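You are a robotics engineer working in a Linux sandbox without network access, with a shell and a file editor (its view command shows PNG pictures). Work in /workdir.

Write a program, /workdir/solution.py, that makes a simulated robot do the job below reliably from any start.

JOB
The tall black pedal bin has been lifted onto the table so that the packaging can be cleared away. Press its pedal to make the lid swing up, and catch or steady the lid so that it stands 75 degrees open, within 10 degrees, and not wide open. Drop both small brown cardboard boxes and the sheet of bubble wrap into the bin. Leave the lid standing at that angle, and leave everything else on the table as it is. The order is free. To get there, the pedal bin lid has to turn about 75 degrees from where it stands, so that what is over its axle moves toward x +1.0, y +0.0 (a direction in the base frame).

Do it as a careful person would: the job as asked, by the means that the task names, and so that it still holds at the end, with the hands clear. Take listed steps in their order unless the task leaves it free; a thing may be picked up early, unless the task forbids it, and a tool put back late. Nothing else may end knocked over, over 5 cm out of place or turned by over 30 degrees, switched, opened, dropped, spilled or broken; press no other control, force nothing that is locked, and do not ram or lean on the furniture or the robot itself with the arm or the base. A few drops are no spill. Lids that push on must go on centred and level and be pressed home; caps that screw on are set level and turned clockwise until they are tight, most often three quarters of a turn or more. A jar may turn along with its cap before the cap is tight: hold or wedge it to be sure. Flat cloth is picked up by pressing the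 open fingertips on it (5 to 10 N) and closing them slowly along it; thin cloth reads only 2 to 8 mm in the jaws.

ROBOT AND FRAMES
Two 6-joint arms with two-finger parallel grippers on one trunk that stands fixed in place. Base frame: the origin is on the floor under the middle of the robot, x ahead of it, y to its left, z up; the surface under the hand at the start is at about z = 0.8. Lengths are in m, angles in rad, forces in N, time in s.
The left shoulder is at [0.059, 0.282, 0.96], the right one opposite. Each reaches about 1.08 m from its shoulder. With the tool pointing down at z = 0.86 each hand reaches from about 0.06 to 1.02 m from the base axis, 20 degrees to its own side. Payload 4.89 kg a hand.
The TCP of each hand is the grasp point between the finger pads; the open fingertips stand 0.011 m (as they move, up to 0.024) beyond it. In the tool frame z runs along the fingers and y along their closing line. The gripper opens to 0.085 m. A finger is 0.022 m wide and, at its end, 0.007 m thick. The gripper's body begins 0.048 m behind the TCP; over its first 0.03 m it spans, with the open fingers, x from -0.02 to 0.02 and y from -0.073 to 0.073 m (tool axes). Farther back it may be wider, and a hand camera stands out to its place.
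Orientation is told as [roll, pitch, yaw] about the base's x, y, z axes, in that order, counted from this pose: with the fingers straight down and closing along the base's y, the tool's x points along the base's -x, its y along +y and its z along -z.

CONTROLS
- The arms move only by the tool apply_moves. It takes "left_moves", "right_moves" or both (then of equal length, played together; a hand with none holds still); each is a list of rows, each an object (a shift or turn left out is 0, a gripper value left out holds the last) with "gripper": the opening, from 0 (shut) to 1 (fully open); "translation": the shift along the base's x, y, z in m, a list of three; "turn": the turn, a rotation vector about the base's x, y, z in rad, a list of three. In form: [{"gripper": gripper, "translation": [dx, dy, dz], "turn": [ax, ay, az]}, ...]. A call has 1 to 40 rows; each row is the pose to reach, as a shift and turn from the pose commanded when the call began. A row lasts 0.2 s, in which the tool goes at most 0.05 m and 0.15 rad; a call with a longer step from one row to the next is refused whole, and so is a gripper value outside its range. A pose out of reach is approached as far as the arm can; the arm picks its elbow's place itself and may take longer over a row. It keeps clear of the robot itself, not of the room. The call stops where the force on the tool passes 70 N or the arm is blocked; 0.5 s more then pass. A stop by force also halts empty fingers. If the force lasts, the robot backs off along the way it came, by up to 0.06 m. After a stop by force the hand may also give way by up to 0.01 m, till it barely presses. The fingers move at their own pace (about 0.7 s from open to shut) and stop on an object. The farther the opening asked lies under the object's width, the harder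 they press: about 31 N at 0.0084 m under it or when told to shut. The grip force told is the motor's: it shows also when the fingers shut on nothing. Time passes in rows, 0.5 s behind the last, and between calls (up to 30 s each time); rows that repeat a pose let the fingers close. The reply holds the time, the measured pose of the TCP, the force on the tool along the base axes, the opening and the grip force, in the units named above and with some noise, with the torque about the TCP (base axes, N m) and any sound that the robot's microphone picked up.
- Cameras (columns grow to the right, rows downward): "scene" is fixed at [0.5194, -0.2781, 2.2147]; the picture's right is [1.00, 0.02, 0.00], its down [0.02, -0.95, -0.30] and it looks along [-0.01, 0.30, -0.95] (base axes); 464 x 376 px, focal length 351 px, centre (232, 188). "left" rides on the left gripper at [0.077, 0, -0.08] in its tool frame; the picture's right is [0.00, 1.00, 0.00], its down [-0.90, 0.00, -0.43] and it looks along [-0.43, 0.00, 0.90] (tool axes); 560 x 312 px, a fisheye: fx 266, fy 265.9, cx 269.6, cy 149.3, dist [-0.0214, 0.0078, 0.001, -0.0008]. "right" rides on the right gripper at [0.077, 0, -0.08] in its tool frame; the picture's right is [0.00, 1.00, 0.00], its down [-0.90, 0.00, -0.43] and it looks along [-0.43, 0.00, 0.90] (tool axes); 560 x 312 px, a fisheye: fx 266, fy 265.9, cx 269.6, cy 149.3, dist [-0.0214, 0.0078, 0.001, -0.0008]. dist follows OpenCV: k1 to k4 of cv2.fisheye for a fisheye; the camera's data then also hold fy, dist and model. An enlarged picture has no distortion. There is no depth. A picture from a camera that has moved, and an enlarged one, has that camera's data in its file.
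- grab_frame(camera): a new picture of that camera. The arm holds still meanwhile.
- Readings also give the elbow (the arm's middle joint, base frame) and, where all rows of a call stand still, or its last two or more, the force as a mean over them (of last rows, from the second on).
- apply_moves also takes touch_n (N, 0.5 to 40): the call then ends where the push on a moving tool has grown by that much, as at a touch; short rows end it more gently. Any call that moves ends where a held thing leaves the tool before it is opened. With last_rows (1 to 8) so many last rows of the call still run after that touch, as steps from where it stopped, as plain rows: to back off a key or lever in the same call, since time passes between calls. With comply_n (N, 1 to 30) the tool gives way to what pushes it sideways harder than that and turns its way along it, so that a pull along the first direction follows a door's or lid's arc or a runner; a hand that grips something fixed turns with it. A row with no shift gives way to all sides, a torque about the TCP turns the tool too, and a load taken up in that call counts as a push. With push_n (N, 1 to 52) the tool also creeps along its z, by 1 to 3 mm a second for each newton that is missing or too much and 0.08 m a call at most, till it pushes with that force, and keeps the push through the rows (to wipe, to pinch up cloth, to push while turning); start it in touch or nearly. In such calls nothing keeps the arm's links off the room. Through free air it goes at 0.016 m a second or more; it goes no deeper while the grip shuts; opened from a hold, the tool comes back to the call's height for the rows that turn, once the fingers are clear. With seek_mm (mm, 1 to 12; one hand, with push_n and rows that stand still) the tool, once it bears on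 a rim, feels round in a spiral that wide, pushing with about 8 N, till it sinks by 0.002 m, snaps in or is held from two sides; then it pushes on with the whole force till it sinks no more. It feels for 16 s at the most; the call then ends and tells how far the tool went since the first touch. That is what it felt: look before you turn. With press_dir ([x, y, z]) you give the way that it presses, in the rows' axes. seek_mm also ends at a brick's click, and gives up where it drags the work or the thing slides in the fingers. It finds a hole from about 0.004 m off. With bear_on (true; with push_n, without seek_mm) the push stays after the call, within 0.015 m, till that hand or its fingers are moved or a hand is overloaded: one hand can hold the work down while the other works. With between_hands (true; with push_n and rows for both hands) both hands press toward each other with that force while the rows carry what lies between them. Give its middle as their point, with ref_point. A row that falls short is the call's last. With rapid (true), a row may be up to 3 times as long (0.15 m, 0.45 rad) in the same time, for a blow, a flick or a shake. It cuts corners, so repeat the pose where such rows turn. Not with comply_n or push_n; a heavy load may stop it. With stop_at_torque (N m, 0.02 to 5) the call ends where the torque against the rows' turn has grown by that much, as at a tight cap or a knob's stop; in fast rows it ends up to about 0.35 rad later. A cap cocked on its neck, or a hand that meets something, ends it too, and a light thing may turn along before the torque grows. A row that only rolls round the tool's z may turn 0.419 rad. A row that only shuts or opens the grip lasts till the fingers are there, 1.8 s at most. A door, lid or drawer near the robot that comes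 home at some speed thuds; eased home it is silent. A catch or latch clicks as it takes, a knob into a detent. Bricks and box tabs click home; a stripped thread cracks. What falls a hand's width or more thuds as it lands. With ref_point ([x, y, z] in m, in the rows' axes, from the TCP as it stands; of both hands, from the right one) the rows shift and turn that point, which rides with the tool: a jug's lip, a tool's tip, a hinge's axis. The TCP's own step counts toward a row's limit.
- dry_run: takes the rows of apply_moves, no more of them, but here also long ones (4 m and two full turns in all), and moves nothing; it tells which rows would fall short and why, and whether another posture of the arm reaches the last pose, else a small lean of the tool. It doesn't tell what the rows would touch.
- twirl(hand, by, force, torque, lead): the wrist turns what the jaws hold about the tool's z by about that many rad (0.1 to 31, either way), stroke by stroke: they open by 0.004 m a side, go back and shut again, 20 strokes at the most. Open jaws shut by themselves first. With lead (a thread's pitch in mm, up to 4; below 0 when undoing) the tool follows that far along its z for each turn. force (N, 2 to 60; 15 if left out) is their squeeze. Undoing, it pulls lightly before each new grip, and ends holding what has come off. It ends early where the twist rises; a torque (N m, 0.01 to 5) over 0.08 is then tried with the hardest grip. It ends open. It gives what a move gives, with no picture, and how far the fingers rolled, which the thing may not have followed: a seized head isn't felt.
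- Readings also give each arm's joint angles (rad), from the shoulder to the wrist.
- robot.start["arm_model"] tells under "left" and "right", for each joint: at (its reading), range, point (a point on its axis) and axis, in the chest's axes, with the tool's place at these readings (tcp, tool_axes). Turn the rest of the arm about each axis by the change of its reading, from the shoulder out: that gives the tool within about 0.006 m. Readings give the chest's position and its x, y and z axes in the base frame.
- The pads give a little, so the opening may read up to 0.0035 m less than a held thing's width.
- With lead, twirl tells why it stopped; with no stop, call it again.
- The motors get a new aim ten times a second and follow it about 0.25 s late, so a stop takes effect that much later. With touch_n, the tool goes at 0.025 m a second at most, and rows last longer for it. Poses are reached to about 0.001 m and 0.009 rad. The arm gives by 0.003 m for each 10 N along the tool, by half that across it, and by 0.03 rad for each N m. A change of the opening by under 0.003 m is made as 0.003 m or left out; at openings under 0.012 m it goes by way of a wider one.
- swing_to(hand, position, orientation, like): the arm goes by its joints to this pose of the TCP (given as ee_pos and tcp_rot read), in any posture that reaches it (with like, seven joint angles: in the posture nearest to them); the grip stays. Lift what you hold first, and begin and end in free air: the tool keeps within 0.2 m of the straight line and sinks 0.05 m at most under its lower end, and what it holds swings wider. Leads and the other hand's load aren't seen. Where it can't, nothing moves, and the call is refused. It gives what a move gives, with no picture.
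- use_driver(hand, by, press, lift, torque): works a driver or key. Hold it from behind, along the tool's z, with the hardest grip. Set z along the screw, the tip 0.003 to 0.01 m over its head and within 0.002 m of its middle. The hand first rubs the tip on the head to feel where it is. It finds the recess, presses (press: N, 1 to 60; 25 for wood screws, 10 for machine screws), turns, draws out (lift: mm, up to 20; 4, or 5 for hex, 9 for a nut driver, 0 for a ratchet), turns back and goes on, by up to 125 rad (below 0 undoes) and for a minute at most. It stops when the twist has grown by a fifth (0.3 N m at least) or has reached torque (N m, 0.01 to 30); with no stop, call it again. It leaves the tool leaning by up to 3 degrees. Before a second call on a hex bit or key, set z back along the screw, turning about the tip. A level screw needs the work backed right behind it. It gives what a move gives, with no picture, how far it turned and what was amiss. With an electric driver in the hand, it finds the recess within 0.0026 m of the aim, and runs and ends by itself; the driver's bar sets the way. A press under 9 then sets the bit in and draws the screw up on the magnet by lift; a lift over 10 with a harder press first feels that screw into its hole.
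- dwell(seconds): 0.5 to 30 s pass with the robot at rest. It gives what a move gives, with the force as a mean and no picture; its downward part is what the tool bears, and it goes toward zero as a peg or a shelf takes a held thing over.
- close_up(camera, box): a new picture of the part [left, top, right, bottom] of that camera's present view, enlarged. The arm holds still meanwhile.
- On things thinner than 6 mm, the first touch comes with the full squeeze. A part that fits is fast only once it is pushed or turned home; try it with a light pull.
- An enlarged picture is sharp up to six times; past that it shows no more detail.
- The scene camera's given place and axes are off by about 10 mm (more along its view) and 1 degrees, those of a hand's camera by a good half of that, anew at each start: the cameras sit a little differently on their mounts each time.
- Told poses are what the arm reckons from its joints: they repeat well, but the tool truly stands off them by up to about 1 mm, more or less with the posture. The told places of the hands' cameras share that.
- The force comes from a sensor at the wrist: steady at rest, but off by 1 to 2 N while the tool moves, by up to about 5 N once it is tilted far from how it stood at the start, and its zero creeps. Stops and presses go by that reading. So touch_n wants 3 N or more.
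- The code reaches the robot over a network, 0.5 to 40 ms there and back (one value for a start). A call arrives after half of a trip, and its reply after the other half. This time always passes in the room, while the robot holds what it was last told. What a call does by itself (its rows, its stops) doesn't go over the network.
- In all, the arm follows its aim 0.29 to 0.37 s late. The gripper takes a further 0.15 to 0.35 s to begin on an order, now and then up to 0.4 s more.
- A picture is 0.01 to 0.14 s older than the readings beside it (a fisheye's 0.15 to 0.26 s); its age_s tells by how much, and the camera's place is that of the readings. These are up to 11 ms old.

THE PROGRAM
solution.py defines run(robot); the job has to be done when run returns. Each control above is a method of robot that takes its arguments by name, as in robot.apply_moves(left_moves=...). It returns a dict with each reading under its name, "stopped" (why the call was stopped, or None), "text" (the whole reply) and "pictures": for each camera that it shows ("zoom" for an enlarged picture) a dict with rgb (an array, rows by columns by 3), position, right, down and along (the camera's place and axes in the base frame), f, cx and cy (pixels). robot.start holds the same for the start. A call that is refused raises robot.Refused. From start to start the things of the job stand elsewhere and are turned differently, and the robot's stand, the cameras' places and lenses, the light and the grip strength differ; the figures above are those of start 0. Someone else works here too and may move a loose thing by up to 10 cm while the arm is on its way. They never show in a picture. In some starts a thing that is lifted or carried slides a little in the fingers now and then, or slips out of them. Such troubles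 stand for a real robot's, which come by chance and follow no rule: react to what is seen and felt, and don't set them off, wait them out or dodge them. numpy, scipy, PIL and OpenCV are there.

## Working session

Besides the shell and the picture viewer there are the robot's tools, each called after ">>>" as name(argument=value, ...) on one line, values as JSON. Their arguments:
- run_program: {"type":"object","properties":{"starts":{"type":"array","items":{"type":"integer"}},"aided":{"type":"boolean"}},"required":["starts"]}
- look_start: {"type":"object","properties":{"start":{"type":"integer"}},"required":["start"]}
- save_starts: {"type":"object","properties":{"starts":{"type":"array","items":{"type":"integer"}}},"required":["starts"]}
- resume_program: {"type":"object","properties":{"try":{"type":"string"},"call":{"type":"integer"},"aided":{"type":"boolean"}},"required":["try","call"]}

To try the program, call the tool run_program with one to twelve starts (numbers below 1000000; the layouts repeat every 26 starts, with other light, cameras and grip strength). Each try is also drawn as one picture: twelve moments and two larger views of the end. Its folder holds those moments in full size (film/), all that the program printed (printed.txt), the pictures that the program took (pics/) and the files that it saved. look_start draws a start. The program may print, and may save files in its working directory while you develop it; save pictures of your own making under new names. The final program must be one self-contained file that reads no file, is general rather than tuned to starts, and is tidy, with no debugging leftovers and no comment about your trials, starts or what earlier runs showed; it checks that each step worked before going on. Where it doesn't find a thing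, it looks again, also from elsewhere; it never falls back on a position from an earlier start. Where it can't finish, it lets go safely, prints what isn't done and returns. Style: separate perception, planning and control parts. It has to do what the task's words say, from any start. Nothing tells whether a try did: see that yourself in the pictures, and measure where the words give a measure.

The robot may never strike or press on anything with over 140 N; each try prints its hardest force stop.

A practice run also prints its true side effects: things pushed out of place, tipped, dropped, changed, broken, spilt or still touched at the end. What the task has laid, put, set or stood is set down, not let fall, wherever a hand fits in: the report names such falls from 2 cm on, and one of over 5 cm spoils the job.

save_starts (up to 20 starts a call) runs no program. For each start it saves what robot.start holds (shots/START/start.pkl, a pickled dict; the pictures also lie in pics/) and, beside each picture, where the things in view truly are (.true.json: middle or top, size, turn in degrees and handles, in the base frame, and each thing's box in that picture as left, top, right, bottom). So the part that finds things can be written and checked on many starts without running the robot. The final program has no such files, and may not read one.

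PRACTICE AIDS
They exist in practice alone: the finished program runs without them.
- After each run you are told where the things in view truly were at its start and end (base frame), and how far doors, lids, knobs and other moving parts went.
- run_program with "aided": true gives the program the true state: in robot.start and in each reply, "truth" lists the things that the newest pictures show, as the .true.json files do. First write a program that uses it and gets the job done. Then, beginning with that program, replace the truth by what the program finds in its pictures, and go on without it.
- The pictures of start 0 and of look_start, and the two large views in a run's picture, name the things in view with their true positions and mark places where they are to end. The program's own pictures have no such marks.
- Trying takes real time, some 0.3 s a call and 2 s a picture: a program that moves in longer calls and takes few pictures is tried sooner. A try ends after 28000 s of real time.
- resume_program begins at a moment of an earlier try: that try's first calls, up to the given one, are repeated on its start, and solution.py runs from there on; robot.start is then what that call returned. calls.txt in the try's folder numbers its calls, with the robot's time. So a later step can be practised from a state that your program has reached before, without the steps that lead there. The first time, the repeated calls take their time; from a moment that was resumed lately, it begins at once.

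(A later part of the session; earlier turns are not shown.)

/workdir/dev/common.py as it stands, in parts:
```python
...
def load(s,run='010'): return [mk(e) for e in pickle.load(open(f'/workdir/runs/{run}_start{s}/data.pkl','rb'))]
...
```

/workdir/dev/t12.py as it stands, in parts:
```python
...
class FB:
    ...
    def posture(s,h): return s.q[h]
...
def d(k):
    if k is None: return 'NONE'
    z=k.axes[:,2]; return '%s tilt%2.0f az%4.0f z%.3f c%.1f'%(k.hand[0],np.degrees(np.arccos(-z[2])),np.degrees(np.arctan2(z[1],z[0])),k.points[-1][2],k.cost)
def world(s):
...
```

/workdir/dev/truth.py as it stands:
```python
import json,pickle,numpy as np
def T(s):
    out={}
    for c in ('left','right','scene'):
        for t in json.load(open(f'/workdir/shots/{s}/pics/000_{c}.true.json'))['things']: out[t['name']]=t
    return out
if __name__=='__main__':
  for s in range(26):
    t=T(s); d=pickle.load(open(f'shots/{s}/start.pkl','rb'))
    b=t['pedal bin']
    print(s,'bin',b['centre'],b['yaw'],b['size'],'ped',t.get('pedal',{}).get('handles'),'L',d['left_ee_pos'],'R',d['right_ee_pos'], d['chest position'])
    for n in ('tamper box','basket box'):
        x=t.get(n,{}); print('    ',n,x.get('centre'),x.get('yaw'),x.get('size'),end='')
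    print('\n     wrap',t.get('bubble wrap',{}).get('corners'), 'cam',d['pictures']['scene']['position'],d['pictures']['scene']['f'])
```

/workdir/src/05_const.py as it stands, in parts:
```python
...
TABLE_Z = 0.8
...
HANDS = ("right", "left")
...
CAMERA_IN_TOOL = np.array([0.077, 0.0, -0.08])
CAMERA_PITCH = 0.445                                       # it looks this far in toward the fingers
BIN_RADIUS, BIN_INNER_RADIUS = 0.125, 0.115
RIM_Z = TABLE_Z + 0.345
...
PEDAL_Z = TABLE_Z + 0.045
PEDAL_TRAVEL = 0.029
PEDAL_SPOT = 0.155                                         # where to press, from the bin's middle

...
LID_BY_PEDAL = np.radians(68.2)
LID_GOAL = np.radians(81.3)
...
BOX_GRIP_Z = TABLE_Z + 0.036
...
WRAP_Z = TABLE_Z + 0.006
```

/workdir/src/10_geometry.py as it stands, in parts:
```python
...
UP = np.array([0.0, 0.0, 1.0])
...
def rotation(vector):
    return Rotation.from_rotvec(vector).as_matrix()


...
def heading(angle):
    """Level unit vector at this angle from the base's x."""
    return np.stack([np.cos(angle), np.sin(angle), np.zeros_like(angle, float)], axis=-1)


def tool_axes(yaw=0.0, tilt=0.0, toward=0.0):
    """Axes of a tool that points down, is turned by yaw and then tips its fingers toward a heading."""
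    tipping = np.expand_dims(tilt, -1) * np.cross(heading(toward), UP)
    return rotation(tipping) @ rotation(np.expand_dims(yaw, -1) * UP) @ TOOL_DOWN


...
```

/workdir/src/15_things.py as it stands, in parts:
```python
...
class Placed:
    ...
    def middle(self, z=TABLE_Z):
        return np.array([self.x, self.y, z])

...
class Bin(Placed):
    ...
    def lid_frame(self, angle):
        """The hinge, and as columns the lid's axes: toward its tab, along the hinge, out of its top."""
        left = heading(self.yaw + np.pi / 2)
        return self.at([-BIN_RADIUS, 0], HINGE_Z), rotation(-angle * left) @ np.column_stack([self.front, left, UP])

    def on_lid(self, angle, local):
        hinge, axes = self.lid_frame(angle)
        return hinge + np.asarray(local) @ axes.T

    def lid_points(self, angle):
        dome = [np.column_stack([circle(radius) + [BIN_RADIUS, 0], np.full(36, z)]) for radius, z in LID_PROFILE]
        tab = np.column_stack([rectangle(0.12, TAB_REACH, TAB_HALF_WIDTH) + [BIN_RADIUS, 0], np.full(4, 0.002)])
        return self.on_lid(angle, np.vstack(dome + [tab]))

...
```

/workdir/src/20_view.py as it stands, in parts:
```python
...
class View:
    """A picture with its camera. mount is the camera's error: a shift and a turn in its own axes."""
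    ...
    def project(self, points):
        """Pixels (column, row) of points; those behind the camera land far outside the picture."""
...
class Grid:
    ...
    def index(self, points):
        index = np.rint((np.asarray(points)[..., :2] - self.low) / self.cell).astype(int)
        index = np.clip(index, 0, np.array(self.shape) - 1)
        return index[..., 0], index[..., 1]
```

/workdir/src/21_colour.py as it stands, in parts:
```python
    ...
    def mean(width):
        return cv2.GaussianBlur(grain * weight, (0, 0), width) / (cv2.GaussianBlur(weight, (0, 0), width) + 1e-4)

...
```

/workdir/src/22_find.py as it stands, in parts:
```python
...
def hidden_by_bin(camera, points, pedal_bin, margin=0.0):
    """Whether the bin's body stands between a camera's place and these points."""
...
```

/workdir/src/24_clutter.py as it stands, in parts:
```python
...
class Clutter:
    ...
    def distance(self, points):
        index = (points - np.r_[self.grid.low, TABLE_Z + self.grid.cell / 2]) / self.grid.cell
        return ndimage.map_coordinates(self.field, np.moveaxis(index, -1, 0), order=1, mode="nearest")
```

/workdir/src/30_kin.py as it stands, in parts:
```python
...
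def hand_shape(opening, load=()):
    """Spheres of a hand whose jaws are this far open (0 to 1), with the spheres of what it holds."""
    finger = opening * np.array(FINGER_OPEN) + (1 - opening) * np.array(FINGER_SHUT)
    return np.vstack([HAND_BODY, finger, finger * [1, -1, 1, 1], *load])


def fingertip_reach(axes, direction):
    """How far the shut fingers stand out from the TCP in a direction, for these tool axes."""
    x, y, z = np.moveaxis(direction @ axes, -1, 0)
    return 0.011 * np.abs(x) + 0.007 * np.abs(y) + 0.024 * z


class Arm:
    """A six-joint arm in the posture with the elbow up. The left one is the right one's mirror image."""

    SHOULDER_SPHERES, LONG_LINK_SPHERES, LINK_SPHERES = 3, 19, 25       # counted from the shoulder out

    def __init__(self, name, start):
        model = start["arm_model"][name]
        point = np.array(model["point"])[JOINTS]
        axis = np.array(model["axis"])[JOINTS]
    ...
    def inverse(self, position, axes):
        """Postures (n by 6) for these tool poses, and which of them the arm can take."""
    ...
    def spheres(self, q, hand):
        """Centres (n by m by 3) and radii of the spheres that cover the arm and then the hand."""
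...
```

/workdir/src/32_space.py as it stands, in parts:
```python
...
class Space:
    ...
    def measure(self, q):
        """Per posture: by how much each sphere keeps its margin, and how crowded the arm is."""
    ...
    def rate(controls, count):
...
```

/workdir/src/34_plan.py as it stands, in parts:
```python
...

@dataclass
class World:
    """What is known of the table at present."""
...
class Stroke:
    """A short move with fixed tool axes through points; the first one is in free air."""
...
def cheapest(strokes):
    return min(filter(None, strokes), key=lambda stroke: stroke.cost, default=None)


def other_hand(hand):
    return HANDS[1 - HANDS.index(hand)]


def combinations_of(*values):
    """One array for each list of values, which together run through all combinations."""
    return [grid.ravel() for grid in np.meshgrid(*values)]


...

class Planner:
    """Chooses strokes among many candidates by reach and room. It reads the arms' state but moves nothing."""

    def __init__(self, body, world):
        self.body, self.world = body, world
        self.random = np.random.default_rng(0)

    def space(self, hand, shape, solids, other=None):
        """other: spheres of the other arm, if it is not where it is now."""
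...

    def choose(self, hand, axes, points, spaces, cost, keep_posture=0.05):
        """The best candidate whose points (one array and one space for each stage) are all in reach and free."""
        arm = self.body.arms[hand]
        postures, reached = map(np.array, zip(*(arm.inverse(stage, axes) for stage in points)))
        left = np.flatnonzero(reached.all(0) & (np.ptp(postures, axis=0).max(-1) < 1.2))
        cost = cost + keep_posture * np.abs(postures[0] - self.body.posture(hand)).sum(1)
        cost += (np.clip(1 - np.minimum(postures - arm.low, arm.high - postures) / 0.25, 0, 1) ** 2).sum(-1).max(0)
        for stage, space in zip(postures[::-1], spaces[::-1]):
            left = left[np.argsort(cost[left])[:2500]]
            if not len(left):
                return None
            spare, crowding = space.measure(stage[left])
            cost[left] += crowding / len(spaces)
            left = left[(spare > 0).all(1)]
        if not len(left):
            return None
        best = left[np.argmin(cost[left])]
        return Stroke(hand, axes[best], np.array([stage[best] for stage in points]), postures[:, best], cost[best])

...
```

```bash
cd /workdir && python3 - <<'EOF'
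s=open('/workdir/src/30_kin.py').read()
a=s.index('def fingertip_reach'); b=s.index('class Arm:')
s=s[:a]+'''def fingertip(axes, direction):
    """From the TCP to the spot of the shut fingers' end that leads when they move in a direction."""
    lead = np.tanh(8 * (direction @ axes)) * [0.011, 0.007, 0] + [0, 0, 0.024]
    return (axes @ lead[..., None])[..., 0]


'''+s[b:]
open('/workdir/src/30_kin.py','w').write(s)
s=open('/workdir/src/34_plan.py').read()
a=s.index('def combinations_of'); b=s.index('class Planner:')
s=s[:a]+s[b:]
a=s.index('    def choose(')
s=s[:a]+'''    def rate(self, hand, spaces, axes, points, cost):
        """Postures and full costs of candidates that have one array of points and one space for each stage."""
        arm = self.body.arms[hand]
        postures, reached = map(np.array, zip(*(arm.inverse(stage, axes) for stage in points)))
        cost = cost + 0.05 * np.abs(postures[0] - self.body.posture(hand)).sum(1)
        cost += (np.clip(1 - np.minimum(postures - arm.low, arm.high - postures) / 0.25, 0, 1) ** 2).sum(-1).max(0)
        cost[~reached.all(0) | (np.ptp(postures, axis=0).max(-1) > 1.2)] = np.inf
        left = np.isfinite(cost)
        for stage, space in zip(postures, spaces if left.any() else []):
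            spare, crowding = space.measure(stage[left])
            cost[left] += crowding / len(spaces) + BLOCKED * (spare.min(1) < 0) * (1 - 100 * spare.min(1))
        return postures, cost

    def search(self, hand, spaces, layout, *bounds):
        """The best free stroke that layout gives for values within these bounds, or None."""
        low, high = np.transpose(bounds)
        values = self.random.uniform(low, high, (2500, len(low)))
        for spread in (0.12, 0.07, 0.04, 0.02, None):
            axes, points, cost = layout(*values.T)
            postures, cost = self.rate(hand, spaces, axes, points, cost)
            order = np.argsort(cost)
            if spread:
                elite = values[order[:10]]
                near = np.repeat(elite, 40, axis=0) + spread * (high - low) * self.random.normal(size=(400, len(low)))
                values = np.vstack([elite, np.clip(near, low, high)])
        best = order[0]
        if cost[best] >= BLOCKED:
            return None
        return Stroke(hand, axes[best], np.array(points)[:, best], postures[:, best], cost[best])

    def station(self, hand, position, yaw):
        """A free pose with the tool down, at or near a place given for the right hand."""
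        mirror = self.body.arms[hand].mirror
        shift = np.array(list(itertools.product([0, -0.06, -0.12], [0, -0.06, 0.06], [0, 0.08])))
        axes, points = tool_axes(yaw * mirror[1]), (position + shift) * mirror
        space = self.space(hand, hand_shape(1.0), self.world.solids(CRUISE_Z))
        postures, cost = self.rate(hand, [space], axes, [points], 20 * np.linalg.norm(shift, axis=1))
        best = np.argmin(cost)
        return Stroke(hand, axes, points[[best]], postures[:, best], cost[best]) if cost[best] < BLOCKED else None

    def viewpoint(self, hand, target):
        """A pose from which the hand's camera looks down on a point of the table."""
        def layout(distance, slant, side, yaw):
            axes = tool_axes(yaw, slant, side + np.pi)
            camera = target - distance[:, None] * axes[..., 2]
            axes = axes @ rotation([0, 0.6 * CAMERA_PITCH, 0])
            cost = slant + 2 * distance + BLOCKED * hidden_by_bin(camera, target, self.world.pedal_bin, 0.015)
            return axes, [camera - axes @ CAMERA_IN_TOOL], cost

        spaces = [self.space(hand, hand_shape(1.0), self.world.solids(CRUISE_Z + 0.08))]
        return self.search(hand, spaces, layout, (0.34, 0.55), (0, 0.75), ANY_TURN, ANY_TURN)

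    def press(self, hand):
        """Shut fingers down onto the pedal: above it, just short of it, and with the pedal right down."""
        def layout(tilt, toward, yaw, aside):
            axes = tool_axes(yaw, tilt, toward)
            spot = self.world.pedal_bin.at(np.column_stack([np.full(len(aside), PEDAL_SPOT), aside]), PEDAL_Z)
            touch = spot - fingertip(axes, -UP)
            return axes, [touch + height * UP for height in (0.11, 0.008, -PEDAL_TRAVEL)], 4 * tilt ** 2 + 600 * aside ** 2

        swing = self.world.solids(lid_angles=np.radians([0, 35, 65, 85]), pedal=False)
        spaces = [self.space(hand, hand_shape(0.0), swing)] * 3
        return self.search(hand, spaces, layout, (0, 1.1), ANY_TURN, ANY_TURN, (-0.03, 0.03))

    def steady(self, hand, begin, end, other=None):
        """Shut fingers against the lid's underside, or its top if it is to come back, from one angle to another."""
        pedal_bin, push = self.world.pedal_bin, np.sign(end - begin)
        lid_axes = pedal_bin.lid_frame(end)[1]

        def layout(slant, toward, roll, bearing):
            axes = lid_axes @ np.diag([1, -push, -push]) @ tool_axes(roll, slant, toward)
            spot = [BIN_RADIUS, 0, -0.001 if push > 0 else 0.022] + 0.095 * heading(bearing)
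            lead = fingertip(axes, push * lid_axes[:, 2])
            points = [pedal_bin.on_lid(angle, spot) - lead for angle in (begin - push * 0.2, begin, end)]
            return axes, points, slant ** 2 + 0.5 * bearing ** 2

        spaces = [self.space(hand, hand_shape(0.0), self.world.solids(CRUISE_Z, [angle]), other)
                  for angle in (begin, begin + push * 0.07, end + push * 0.07)]
        return self.search(hand, spaces, layout, (0, 1.48), ANY_TURN, ANY_TURN, (-1.5, 1.5))

    def press_and_steady(self):
        """The best pair of strokes for the two hands, or None."""
        pairs = []
        for hand in HANDS:
            press = self.press(hand)
            if press:
                centres, radii = self.body.arms[hand].spheres(press.postures[-1], hand_shape(0.0))
                pairs.append((press, self.steady(other_hand(hand), LID_BY_PEDAL, LID_GOAL, (centres[0], radii))))
        return min(filter(all, pairs), key=lambda pair: pair[0].cost + pair[1].cost, default=None)

    def grasp(self, hand, thing):
        """Open fingers down to a thing: well above it, just above it, and at it."""
        def down_to(grip, turn, tilt, backs):
            axes = tool_axes(thing.yaw + turn) @ rotation(np.outer(tilt, [0, 1, 0]))
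            return axes, [grip - back * axes[..., 2] for back in backs]

        def on_box(face, tilt):
            return *down_to(thing.middle(BOX_GRIP_Z), np.floor(face) * np.pi / 2, tilt, (0.16, 0.065, 0)), 3 * tilt ** 2

        def on_wrap(turn, tilt, along, across):
            grip = thing.at(np.column_stack([along, across]), WRAP_Z + 0.022)
            cost = 20 * tilt ** 2 + 6 * np.cos(turn) ** 2 + 1000 * along ** 2 + 1000 * across ** 2
            return *down_to(grip, turn, tilt, (0.19, 0.075, 0)), cost

        solids = self.world.solids(TABLE_Z - 0.03, without=thing)
        spaces = [self.space(hand, hand_shape(1.0, load), solids) for load in (thing.IN_HAND, (), ())]
        if isinstance(thing, Box):
            return self.search(hand, spaces, on_box, (0, 4), (-0.7, 0.7))
        return self.search(hand, spaces, on_wrap, ANY_TURN, (-0.35, 0.35), (-0.04, 0.04), (-0.03, 0.03))

    def drop(self, hand, thing):
        """A held thing from above the bin into its mouth; the springy wrap as deep as it will go."""
        lowest, ahead, depth_cost = (-0.06, 0.04, 25) if isinstance(thing, Wrap) else (0.015, 0.0, 5)

        def layout(tilt, toward, flip, height, short):
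            axes = tool_axes(toward + np.floor(flip) * np.pi, tilt, toward)
            aim = self.world.pedal_bin.at([0.008, 0], RIM_Z) + np.outer(height, UP) - short[:, None] * heading(toward)
            release = aim - ahead * axes[..., 2]
            above = release + np.outer(np.maximum(0.11 - height, 0.03), UP)
            return axes, [above, (above + release) / 2, release], 0.6 * tilt + depth_cost * (height - lowest) + 700 * short ** 2

        spaces = [self.space(hand, hand_shape(1.0, thing.IN_HAND), self.world.solids(CRUISE_Z))] * 3
        return self.search(hand, spaces, layout, (0, 1.4), ANY_TURN, (0, 2), (lowest, 0.07), (0, 0.04))

    def pick(self, thing):
        """The grasp of the hand that can best both take the thing and drop it, or None."""
        grasps = filter(None, (self.grasp(hand, thing) for hand in HANDS))
        pairs = [(grasp, self.drop(grasp.hand, thing)) for grasp in grasps]
        return min(filter(all, pairs), key=lambda pair: pair[0].cost + pair[1].cost, default=[None])[0]
'''
s=s.replace('''@dataclass
class World:''','''BLOCKED = 1000.0                  # the cost of a stroke that would touch something
ANY_TURN = (-3.6, 3.6)


@dataclass
class World:''')
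open('/workdir/src/34_plan.py','w').write(s)
EOF
sed -i 's/np.arccos(-z\[2\])/np.arccos(min(1,-z[2]))/' dev/t12.py; sed -i 's/PEDAL_SPOT = 0.155 /PEDAL_SPOT = 0.157 /' src/05_const.py; python3 dev/t12.py 0 3 4 9 17 21 23
```

```text
0 press l tilt31 az  -9 z0.842 c2.1 | steady r tilt90 az  22 z1.363 c0.7 2.5s
     r tilt 0 az -90 z0.836 c0.2 > r tilt39 az  44 z1.175 c0.8 | l tilt 0 az-121 z0.836 c0.2 > l tilt 0 az   0 z1.160 c0.2 | r tilt 0 az-180 z0.828 c0.3 > r tilt38 az  47 z1.137 c1.5 6.8s
3 press l tilt31 az -10 z0.842 c2.1 | steady r tilt91 az  25 z1.364 c0.7 2.5s
     r tilt 9 az  -1 z0.836 c0.4 > r tilt32 az  46 z1.160 c0.7 | r tilt 8 az-107 z0.836 c0.3 > r tilt33 az  47 z1.160 c0.7 | r tilt 4 az  -0 z0.828 c0.7 > r tilt33 az  45 z1.130 c1.2 5.7s
4 press r tilt30 az  53 z0.843 c2.6 | steady l tilt47 az  80 z1.372 c1.4 1.8s
     r tilt12 az  15 z0.836 c0.8 > r tilt61 az  51 z1.215 c1.4 | l tilt 1 az -54 z0.836 c0.2 > l tilt34 az   1 z1.169 c0.7 | l tilt 8 az   1 z0.828 c1.5 > l tilt25 az   7 z1.121 c0.9 6.7s
9 press r tilt48 az  90 z0.842 c11.5 | steady l tilt73 az-101 z1.362 c3.0 1.4s
     r tilt 0 az 111 z0.836 c0.2 > r tilt53 az  87 z1.174 c1.1 | l tilt13 az -46 z0.836 c0.4 > l tilt40 az-126 z1.160 c0.8 | r tilt 3 az   2 z0.828 c0.5 > r tilt48 az  84 z1.148 c2.2 7.0s
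17 press r tilt36 az  35 z0.843 c3.8 | steady l tilt48 az  57 z1.369 c1.9 1.7s
     r tilt24 az -38 z0.836 c1.3 > r tilt41 az  43 z1.178 c0.9 | r tilt 0 az  81 z0.836 c0.1 > r tilt41 az  43 z1.176 c0.9 | r tilt 4 az   1 z0.828 c0.6 > r tilt40 az  39 z1.138 c1.6 6.7s
21 press l tilt53 az -90 z0.841 c50.5 | steady r tilt59 az  97 z1.328 c4.0 0.7s
     r tilt 3 az -91 z0.836 c0.2 > r tilt50 az  91 z1.204 c1.1 | r tilt 0 az-114 z0.836 c0.1 > r tilt50 az  91 z1.201 c1.1 | r tilt 5 az   0 z0.828 c0.7 > r tilt44 az  84 z1.147 c1.9 5.4s
23 press r tilt31 az  91 z0.842 c2.1 | steady l tilt48 az  93 z1.372 c1.3 2.0s
     r tilt 0 az 102 z0.836 c0.2 > r tilt44 az  67 z1.181 c0.9 | r tilt 0 az 104 z0.836 c0.2 > r tilt44 az  66 z1.178 c0.9 | r tilt 0 az  -1 z0.828 c0.5 > r tilt41 az  61 z1.143 c1.7 6.3s
```

```bash
cd /workdir && cat > dev/t13.py <<'EOF'
src=open('/workdir/dev/t12.py').read().split("if __name__")[0]; exec(src)
for s in (9,21):
  for cl in (1,0):
    W=world(s); B=FB(); P=Planner(B,W)
    if not cl: W.clutter=None
    for h in HANDS:
        print(s,cl,h,[d(P.press(h)) for _ in range(3)],'|',[d(P.steady(h,LID_BY_PEDAL,LID_GOAL)) for _ in range(2)])
    k=P.press('right')
    if k:
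        sp=P.space('right',hand_shape(0.0),W.solids(lid_angles=np.radians([0,40,85]),pedal=False)); spare,cr=sp.measure(k.postures); print(k.postures[-1],spare[-1].round(3),k.axes)
EOF
python3 dev/t13.py
```

```text
9 1 right ['r tilt48 az  90 z0.842 c11.5', 'r tilt45 az  81 z0.840 c11.1', 'r tilt47 az  85 z0.840 c11.7'] | ['r tilt62 az 105 z1.347 c3.4', 'r tilt60 az 106 z1.341 c3.5']
9 1 left ['l tilt57 az -76 z0.837 c16.5', 'l tilt53 az -77 z0.839 c16.0', 'l tilt56 az -77 z0.837 c16.7'] | ['l tilt69 az-102 z1.356 c3.0', 'l tilt73 az-101 z1.360 c3.0']
[ 0.4899  1.3255  0.5008  2.3456  0.9671 -2.7805] [0.117 0.122 0.142 0.169 0.166 0.18  0.17  0.155 0.2   0.186 0.148 0.107 0.078 0.062 0.05  0.059 0.063 0.06  0.071 0.067 0.072 0.061 0.087 0.068 0.052 0.035
 0.027 0.017 0.09  0.081 0.004 0.03  0.005 0.037 0.03  0.028 0.016 0.001 0.008 0.022 0.019] [[ 0.9413  0.3243  0.0933]
 [ 0.1724 -0.6999  0.6931]
 [ 0.2901 -0.6364 -0.7147]]
9 0 right ['r tilt49 az  89 z0.838 c5.0', 'r tilt48 az  88 z0.838 c5.0', 'r tilt48 az  88 z0.838 c5.1'] | ['r tilt62 az 105 z1.347 c3.4', 'r tilt60 az 106 z1.341 c3.5']
9 0 left ['l tilt54 az -82 z0.837 c7.1', 'l tilt53 az -83 z0.838 c7.0', 'l tilt52 az -85 z0.837 c6.9'] | ['l tilt101 az-106 z1.337 c2.6', 'l tilt100 az-107 z1.331 c2.6']
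[ 0.4624  1.3492  0.4912  2.3482  0.8527 -2.641 ] [0.114 0.129 0.145 0.161 0.158 0.17  0.164 0.145 0.19  0.175 0.137 0.095 0.065 0.049 0.037 0.05  0.053 0.05  0.054 0.078 0.063 0.083 0.114 0.093 0.073 0.054
 0.043 0.031 0.084 0.098 0.013 0.038 0.018 0.026 0.023 0.026 0.014 0.016 0.018 0.027 0.017] [[ 0.9847  0.1706  0.0342]
 [ 0.087  -0.6531  0.7522]
 [ 0.1507 -0.7378 -0.658 ]]
21 1 right ['r tilt53 az  85 z0.838 c34.5', 'r tilt56 az  84 z0.837 c34.4', 'r tilt55 az  81 z0.840 c34.9'] | ['r tilt59 az  97 z1.328 c4.0', 'NONE']
21 1 left ['l tilt56 az -92 z0.840 c52.3', 'l tilt53 az -89 z0.841 c50.5', 'l tilt52 az -85 z0.840 c53.9'] | ['NONE', 'NONE']
[ 0.046   1.1975  0.777   2.1692  0.6421 -2.5856] [0.135 0.161 0.158 0.156 0.171 0.166 0.165 0.167 0.191 0.167 0.155 0.148 0.107 0.076 0.055 0.04  0.039 0.053 0.085 0.067 0.066 0.075 0.122 0.098 0.075 0.053
 0.04  0.026 0.044 0.069 0.    0.02  0.018 0.02  0.016 0.014 0.011 0.026 0.018 0.015 0.012] [[ 0.9287 -0.3624  0.0789]
 [-0.2737 -0.5259  0.8053]
 [-0.2504 -0.7695 -0.5876]]
21 0 right ['r tilt52 az  90 z0.841 c5.4', 'r tilt53 az  88 z0.840 c5.3', 'r tilt53 az  89 z0.839 c5.3'] | ['r tilt59 az  97 z1.328 c4.0', 'NONE']
21 0 left ['l tilt55 az -88 z0.839 c6.6', 'l tilt56 az -91 z0.839 c7.0', 'l tilt56 az -88 z0.839 c6.7'] | ['NONE', 'NONE']
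[0.0421 1.2858 0.5742 1.9581 0.6132 2.7949] [0.123 0.143 0.133 0.124 0.136 0.13  0.13  0.131 0.156 0.14  0.139 0.124 0.09  0.071 0.056 0.057 0.057 0.068 0.096 0.073 0.071 0.086 0.138 0.114 0.091 0.069
 0.056 0.042 0.094 0.097 0.031 0.033 0.021 0.021 0.021 0.025 0.016 0.013 0.016 0.026 0.019] [[ 0.8997  0.436   0.0219]
 [ 0.2337 -0.5233  0.8195]
 [ 0.3687 -0.7321 -0.5727]]
```

```bash
cd /workdir && python3 - <<'EOF'
s=open('/workdir/src/34_plan.py').read()
a=s.index('    def steady('); b=s.index('    def press_and_steady')
s=s[:a]+'''    def steady(self, hand, begin, end, other=None):
        """Shut fingers against the lid's underside, or its top if it is to come back, from one angle to another."""
        pedal_bin, push = self.world.pedal_bin, np.sign(end - begin)
        lid_axes = pedal_bin.lid_frame(end)[1]
        facing = lid_axes @ np.diag([1, -push, -push])

        def along_arc(spot, lead):
            return [pedal_bin.on_lid(angle, spot) - lead for angle in (begin - push * 0.2, begin, end)]

        def by_tip(slant, toward, roll, bearing):
            axes = facing @ tool_axes(roll, slant, toward)
            spot = [BIN_RADIUS, 0, -0.001 if push > 0 else 0.022] + 0.095 * heading(bearing)
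            return axes, along_arc(spot, fingertip(axes, push * lid_axes[:, 2])), slant ** 2 + 0.5 * bearing ** 2

        def by_flank(slant, skew, roll, bearing):
            axes = facing @ tool_axes(roll, slant, np.pi - push * bearing + skew)
            across = (push * lid_axes[:, 2] @ axes) * [1, 1, 0] / np.sin(slant)[:, None]
            lead = across * (np.abs(across) @ [0.011, 0.007, 0])[:, None] + [0, 0, 0.002]
            spot = [BIN_RADIUS, 0, -0.001 if push > 0 else 0.006] + BIN_RADIUS * heading(bearing)
            return axes, along_arc(spot, (axes @ lead[..., None])[..., 0]), slant ** 2 + 0.5 * bearing ** 2 + skew ** 2

        spaces = [self.space(hand, hand_shape(0.0), self.world.solids(CRUISE_Z, [angle]), other)
                  for angle in (begin, begin + push * 0.07, end + push * 0.07)]
        return cheapest([self.search(hand, spaces, by_tip, (0, 1.45), ANY_TURN, ANY_TURN, (-1.5, 1.5)),
                         self.search(hand, spaces, by_flank, (1.6, 2.2), (-0.6, 0.6), ANY_TURN, (-1.5, 1.5))])

'''+s[b:]
open('/workdir/src/34_plan.py','w').write(s)
EOF
cat > dev/t13.py <<'EOF'
src=open('/workdir/dev/t12.py').read().split("if __name__")[0]; exec(src)
for s in (9,21):
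    W=world(s); B=FB(); P=Planner(B,W); n=W.pedal_bin.lid_frame(LID_GOAL)[1][:,2]
    for h in HANDS:
        ks=[P.steady(h,LID_BY_PEDAL,LID_GOAL) for _ in range(3)]
        print(s,h,[d(k)+(' sl%.0f'%np.degrees(np.arccos(k.axes[:,2]@n)) if k else '') for k in ks])
    print([d(k) for k in P.press_and_steady()])
for s in (0,4,9,21):
    W=world(s); B=FB(); P=Planner(B,W)
    print(s,'back',[d(P.steady(h,np.radians(94),LID_GOAL)) for h in HANDS])
EOF
python3 dev/t13.py
```

```text
9 right ['r tilt61 az 105 z1.345 c3.4 sl81', 'r tilt63 az 103 z1.353 c3.4 sl82', 'r tilt63 az 104 z1.348 c3.5 sl81']
9 left ['l tilt73 az-102 z1.361 c3.0 sl81', 'l tilt73 az-101 z1.361 c3.0 sl82', 'l tilt74 az-101 z1.360 c3.0 sl82']
['r tilt49 az  89 z0.840 c11.8', 'l tilt85 az-118 z1.319 c3.0']
21 right ['r tilt55 az  89 z1.359 c3.7 sl93', 'r tilt56 az  90 z1.357 c3.7 sl92', 'r tilt56 az  90 z1.356 c3.7 sl92']
21 left ['l tilt56 az -87 z1.357 c4.3 sl100', 'l tilt56 az -87 z1.358 c4.3 sl100', 'l tilt55 az -88 z1.355 c4.3 sl100']
['r tilt55 az  83 z0.837 c34.1', 'l tilt55 az -87 z1.358 c4.3']
0 back ['NONE', 'NONE']
4 back ['NONE', 'l tilt57 az -66 z1.374 c1.0']
9 back ['r tilt70 az  35 z1.369 c1.2', 'l tilt62 az  10 z1.372 c0.7']
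21 back ['r tilt77 az  17 z1.374 c0.8', 'l tilt77 az -23 z1.374 c0.8']
```

>>> save_starts(starts=[26,27,28,29,30,31,32,33,34,35,43,47,49,56,61,69,73,75,82,87])

```text
shots/26: start.pkl, pics/000_scene.true.json, pics/000_right.true.json, pics/000_left.true.json
shots/27: start.pkl, pics/000_scene.true.json, pics/000_right.true.json, pics/000_left.true.json
shots/28: start.pkl, pics/000_scene.true.json, pics/000_right.true.json, pics/000_left.true.json
shots/29: start.pkl, pics/000_scene.true.json, pics/000_right.true.json, pics/000_left.true.json
shots/30: start.pkl, pics/000_scene.true.json, pics/000_right.true.json, pics/000_left.true.json
shots/31: start.pkl, pics/000_scene.true.json, pics/000_right.true.json, pics/000_left.true.json
shots/32: start.pkl, pics/000_scene.true.json, pics/000_right.true.json, pics/000_left.true.json
shots/33: start.pkl, pics/000_scene.true.json, pics/000_right.true.json, pics/000_left.true.json
shots/34: start.pkl, pics/000_scene.true.json, pics/000_right.true.json, pics/000_left.true.json
shots/35: start.pkl, pics/000_scene.true.json, pics/000_right.true.json, pics/000_left.true.json
shots/43: start.pkl, pics/000_scene.true.json, pics/000_right.true.json, pics/000_left.true.json
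shots/47: start.pkl, pics/000_scene.true.json, pics/000_right.true.json, pics/000_left.true.json
shots/49: start.pkl, pics/000_scene.true.json, pics/000_right.true.json, pics/000_left.true.json
shots/56: start.pkl, pics/000_scene.true.json, pics/000_right.true.json, pics/000_left.true.json
shots/61: start.pkl, pics/000_scene.true.json, pics/000_right.true.json, pics/000_left.true.json
shots/69: start.pkl, pics/000_scene.true.json, pics/000_right.true.json, pics/000_left.true.json
shots/73: start.pkl, pics/000_scene.true.json, pics/000_right.true.json, pics/000_left.true.json
shots/75: start.pkl, pics/000_scene.true.json, pics/000_right.true.json, pics/000_left.true.json
shots/82: start.pkl, pics/000_scene.true.json, pics/000_right.true.json, pics/000_left.true.json
shots/87: start.pkl, pics/000_scene.true.json, pics/000_right.true.json, pics/000_left.true.json
```

```bash
cd /workdir && cat > dev/t14.py <<'EOF'
src=open('/workdir/dev/t12.py').read().split("if __name__")[0]; exec(src)
for s in sorted(map(int,os.listdir('/workdir/shots')),key=lambda s:(s%26,s)):
    if s%26 not in (0,1,2,4,9,17,21,23): 
        quiet=True
    else: quiet=False
    t=T(s); b=Bin(*t['pedal bin']['centre'][:2],np.radians(t['pedal bin']['yaw']-90)); d0=pickle.load(open(f'/workdir/shots/{s}/start.pkl','rb'))
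    v=View('scene',d0['pictures']['scene']); P=b.lid_points(LID_GOAL); px=v.project(P); m=min(px.min(),(v.size-px).min())
    n=b.lid_frame(LID_GOAL)[1][:,2]; r=v.position-P.mean(0)
    if not quiet or m<15: print(s,b.middle()[:2],round(np.degrees(b.yaw)),v.position.round(2),'f',round(v.focal[0]),'margin',round(m),'facing %.2f'%(r@n/np.linalg.norm(r)), np.round(t.get('basket box',{}).get('centre',[0,0])[:2],2))
EOF
python3 dev/t14.py
```

```text
0 [0.73 0.22] -180 [ 0.52 -0.28  2.21] f 351 margin 82 facing -0.17 [ 0.31 -0.06]
26 [0.73 0.22] -180 [ 0.62 -0.02  2.24] f 392 margin 59 facing -0.08 [ 0.31 -0.06]
1 [0.73 0.22] -180 [0.48 0.22 2.23] f 373 margin 80 facing -0.22 [ 0.34 -0.27]
27 [0.73 0.22] -180 [0.46 0.27 2.22] f 368 margin 83 facing -0.24 [ 0.34 -0.27]
2 [0.72  0.231] -185 [ 0.67 -0.17  2.16] f 402 margin 90 facing -0.00 [ 0.47 -0.12]
28 [0.72  0.231] -185 [ 0.52 -0.05  2.19] f 501 margin 10 facing -0.15 [ 0.47 -0.12]
4 [0.723 0.346] -86 [ 0.55 -0.16  2.16] f 347 margin 99 facing -0.43 [ 0.62 -0.1 ]
30 [0.723 0.346] -86 [ 0.8  -0.02  2.17] f 380 margin 49 facing -0.34 [ 0.62 -0.1 ]
56 [0.723 0.346] -86 [ 0.66 -0.17  2.16] f 350 margin 105 facing -0.45 [ 0.62 -0.1 ]
82 [0.723 0.346] -86 [0.58 0.14 2.19] f 475 margin 27 facing -0.18 [ 0.62 -0.1 ]
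9 [0.632 0.318] 0 [0.86 0.02 2.13] f 443 margin 69 facing -0.23 [0.45 0.05]
35 [0.632 0.318] 0 [0.59 0.08 2.2 ] f 489 margin 57 facing 0.07 [0.45 0.05]
61 [0.632 0.318] 0 [ 0.66 -0.15  2.16] f 385 margin 90 facing -0.01 [0.45 0.05]
87 [0.632 0.318] 0 [ 0.6  -0.08  2.18] f 414 margin 80 facing 0.05 [0.45 0.05]
17 [0.773 0.184] -80 [0.55 0.14 2.2 ] f 462 margin 54 facing 0.02 [ 0.37 -0.15]
43 [0.773 0.184] -80 [0.36 0.05 2.2 ] f 325 margin 75 facing -0.03 [ 0.37 -0.15]
69 [0.773 0.184] -80 [0.25 0.08 2.17] f 321 margin 90 facing 0.01 [ 0.37 -0.15]
21 [0.781 0.002] -4 [ 0.71 -0.33  2.19] f 378 margin 109 facing 0.07 [ 0.48 -0.31]
47 [0.781 0.002] -4 [ 0.71 -0.42  2.16] f 372 margin 101 facing 0.06 [ 0.48 -0.31]
73 [0.781 0.002] -4 [ 0.68 -0.32  2.19] f 411 margin 100 facing 0.10 [ 0.48 -0.31]
23 [0.634 0.326] -87 [ 0.73 -0.08  2.16] f 319 margin 107 facing -0.38 [0.51 0.07]
49 [0.634 0.326] -87 [ 0.75 -0.    2.17] f 316 margin 121 facing -0.31 [0.51 0.07]
75 [0.634 0.326] -87 [ 0.57 -0.12  2.18] f 335 margin 90 facing -0.39 [0.51 0.07]
```

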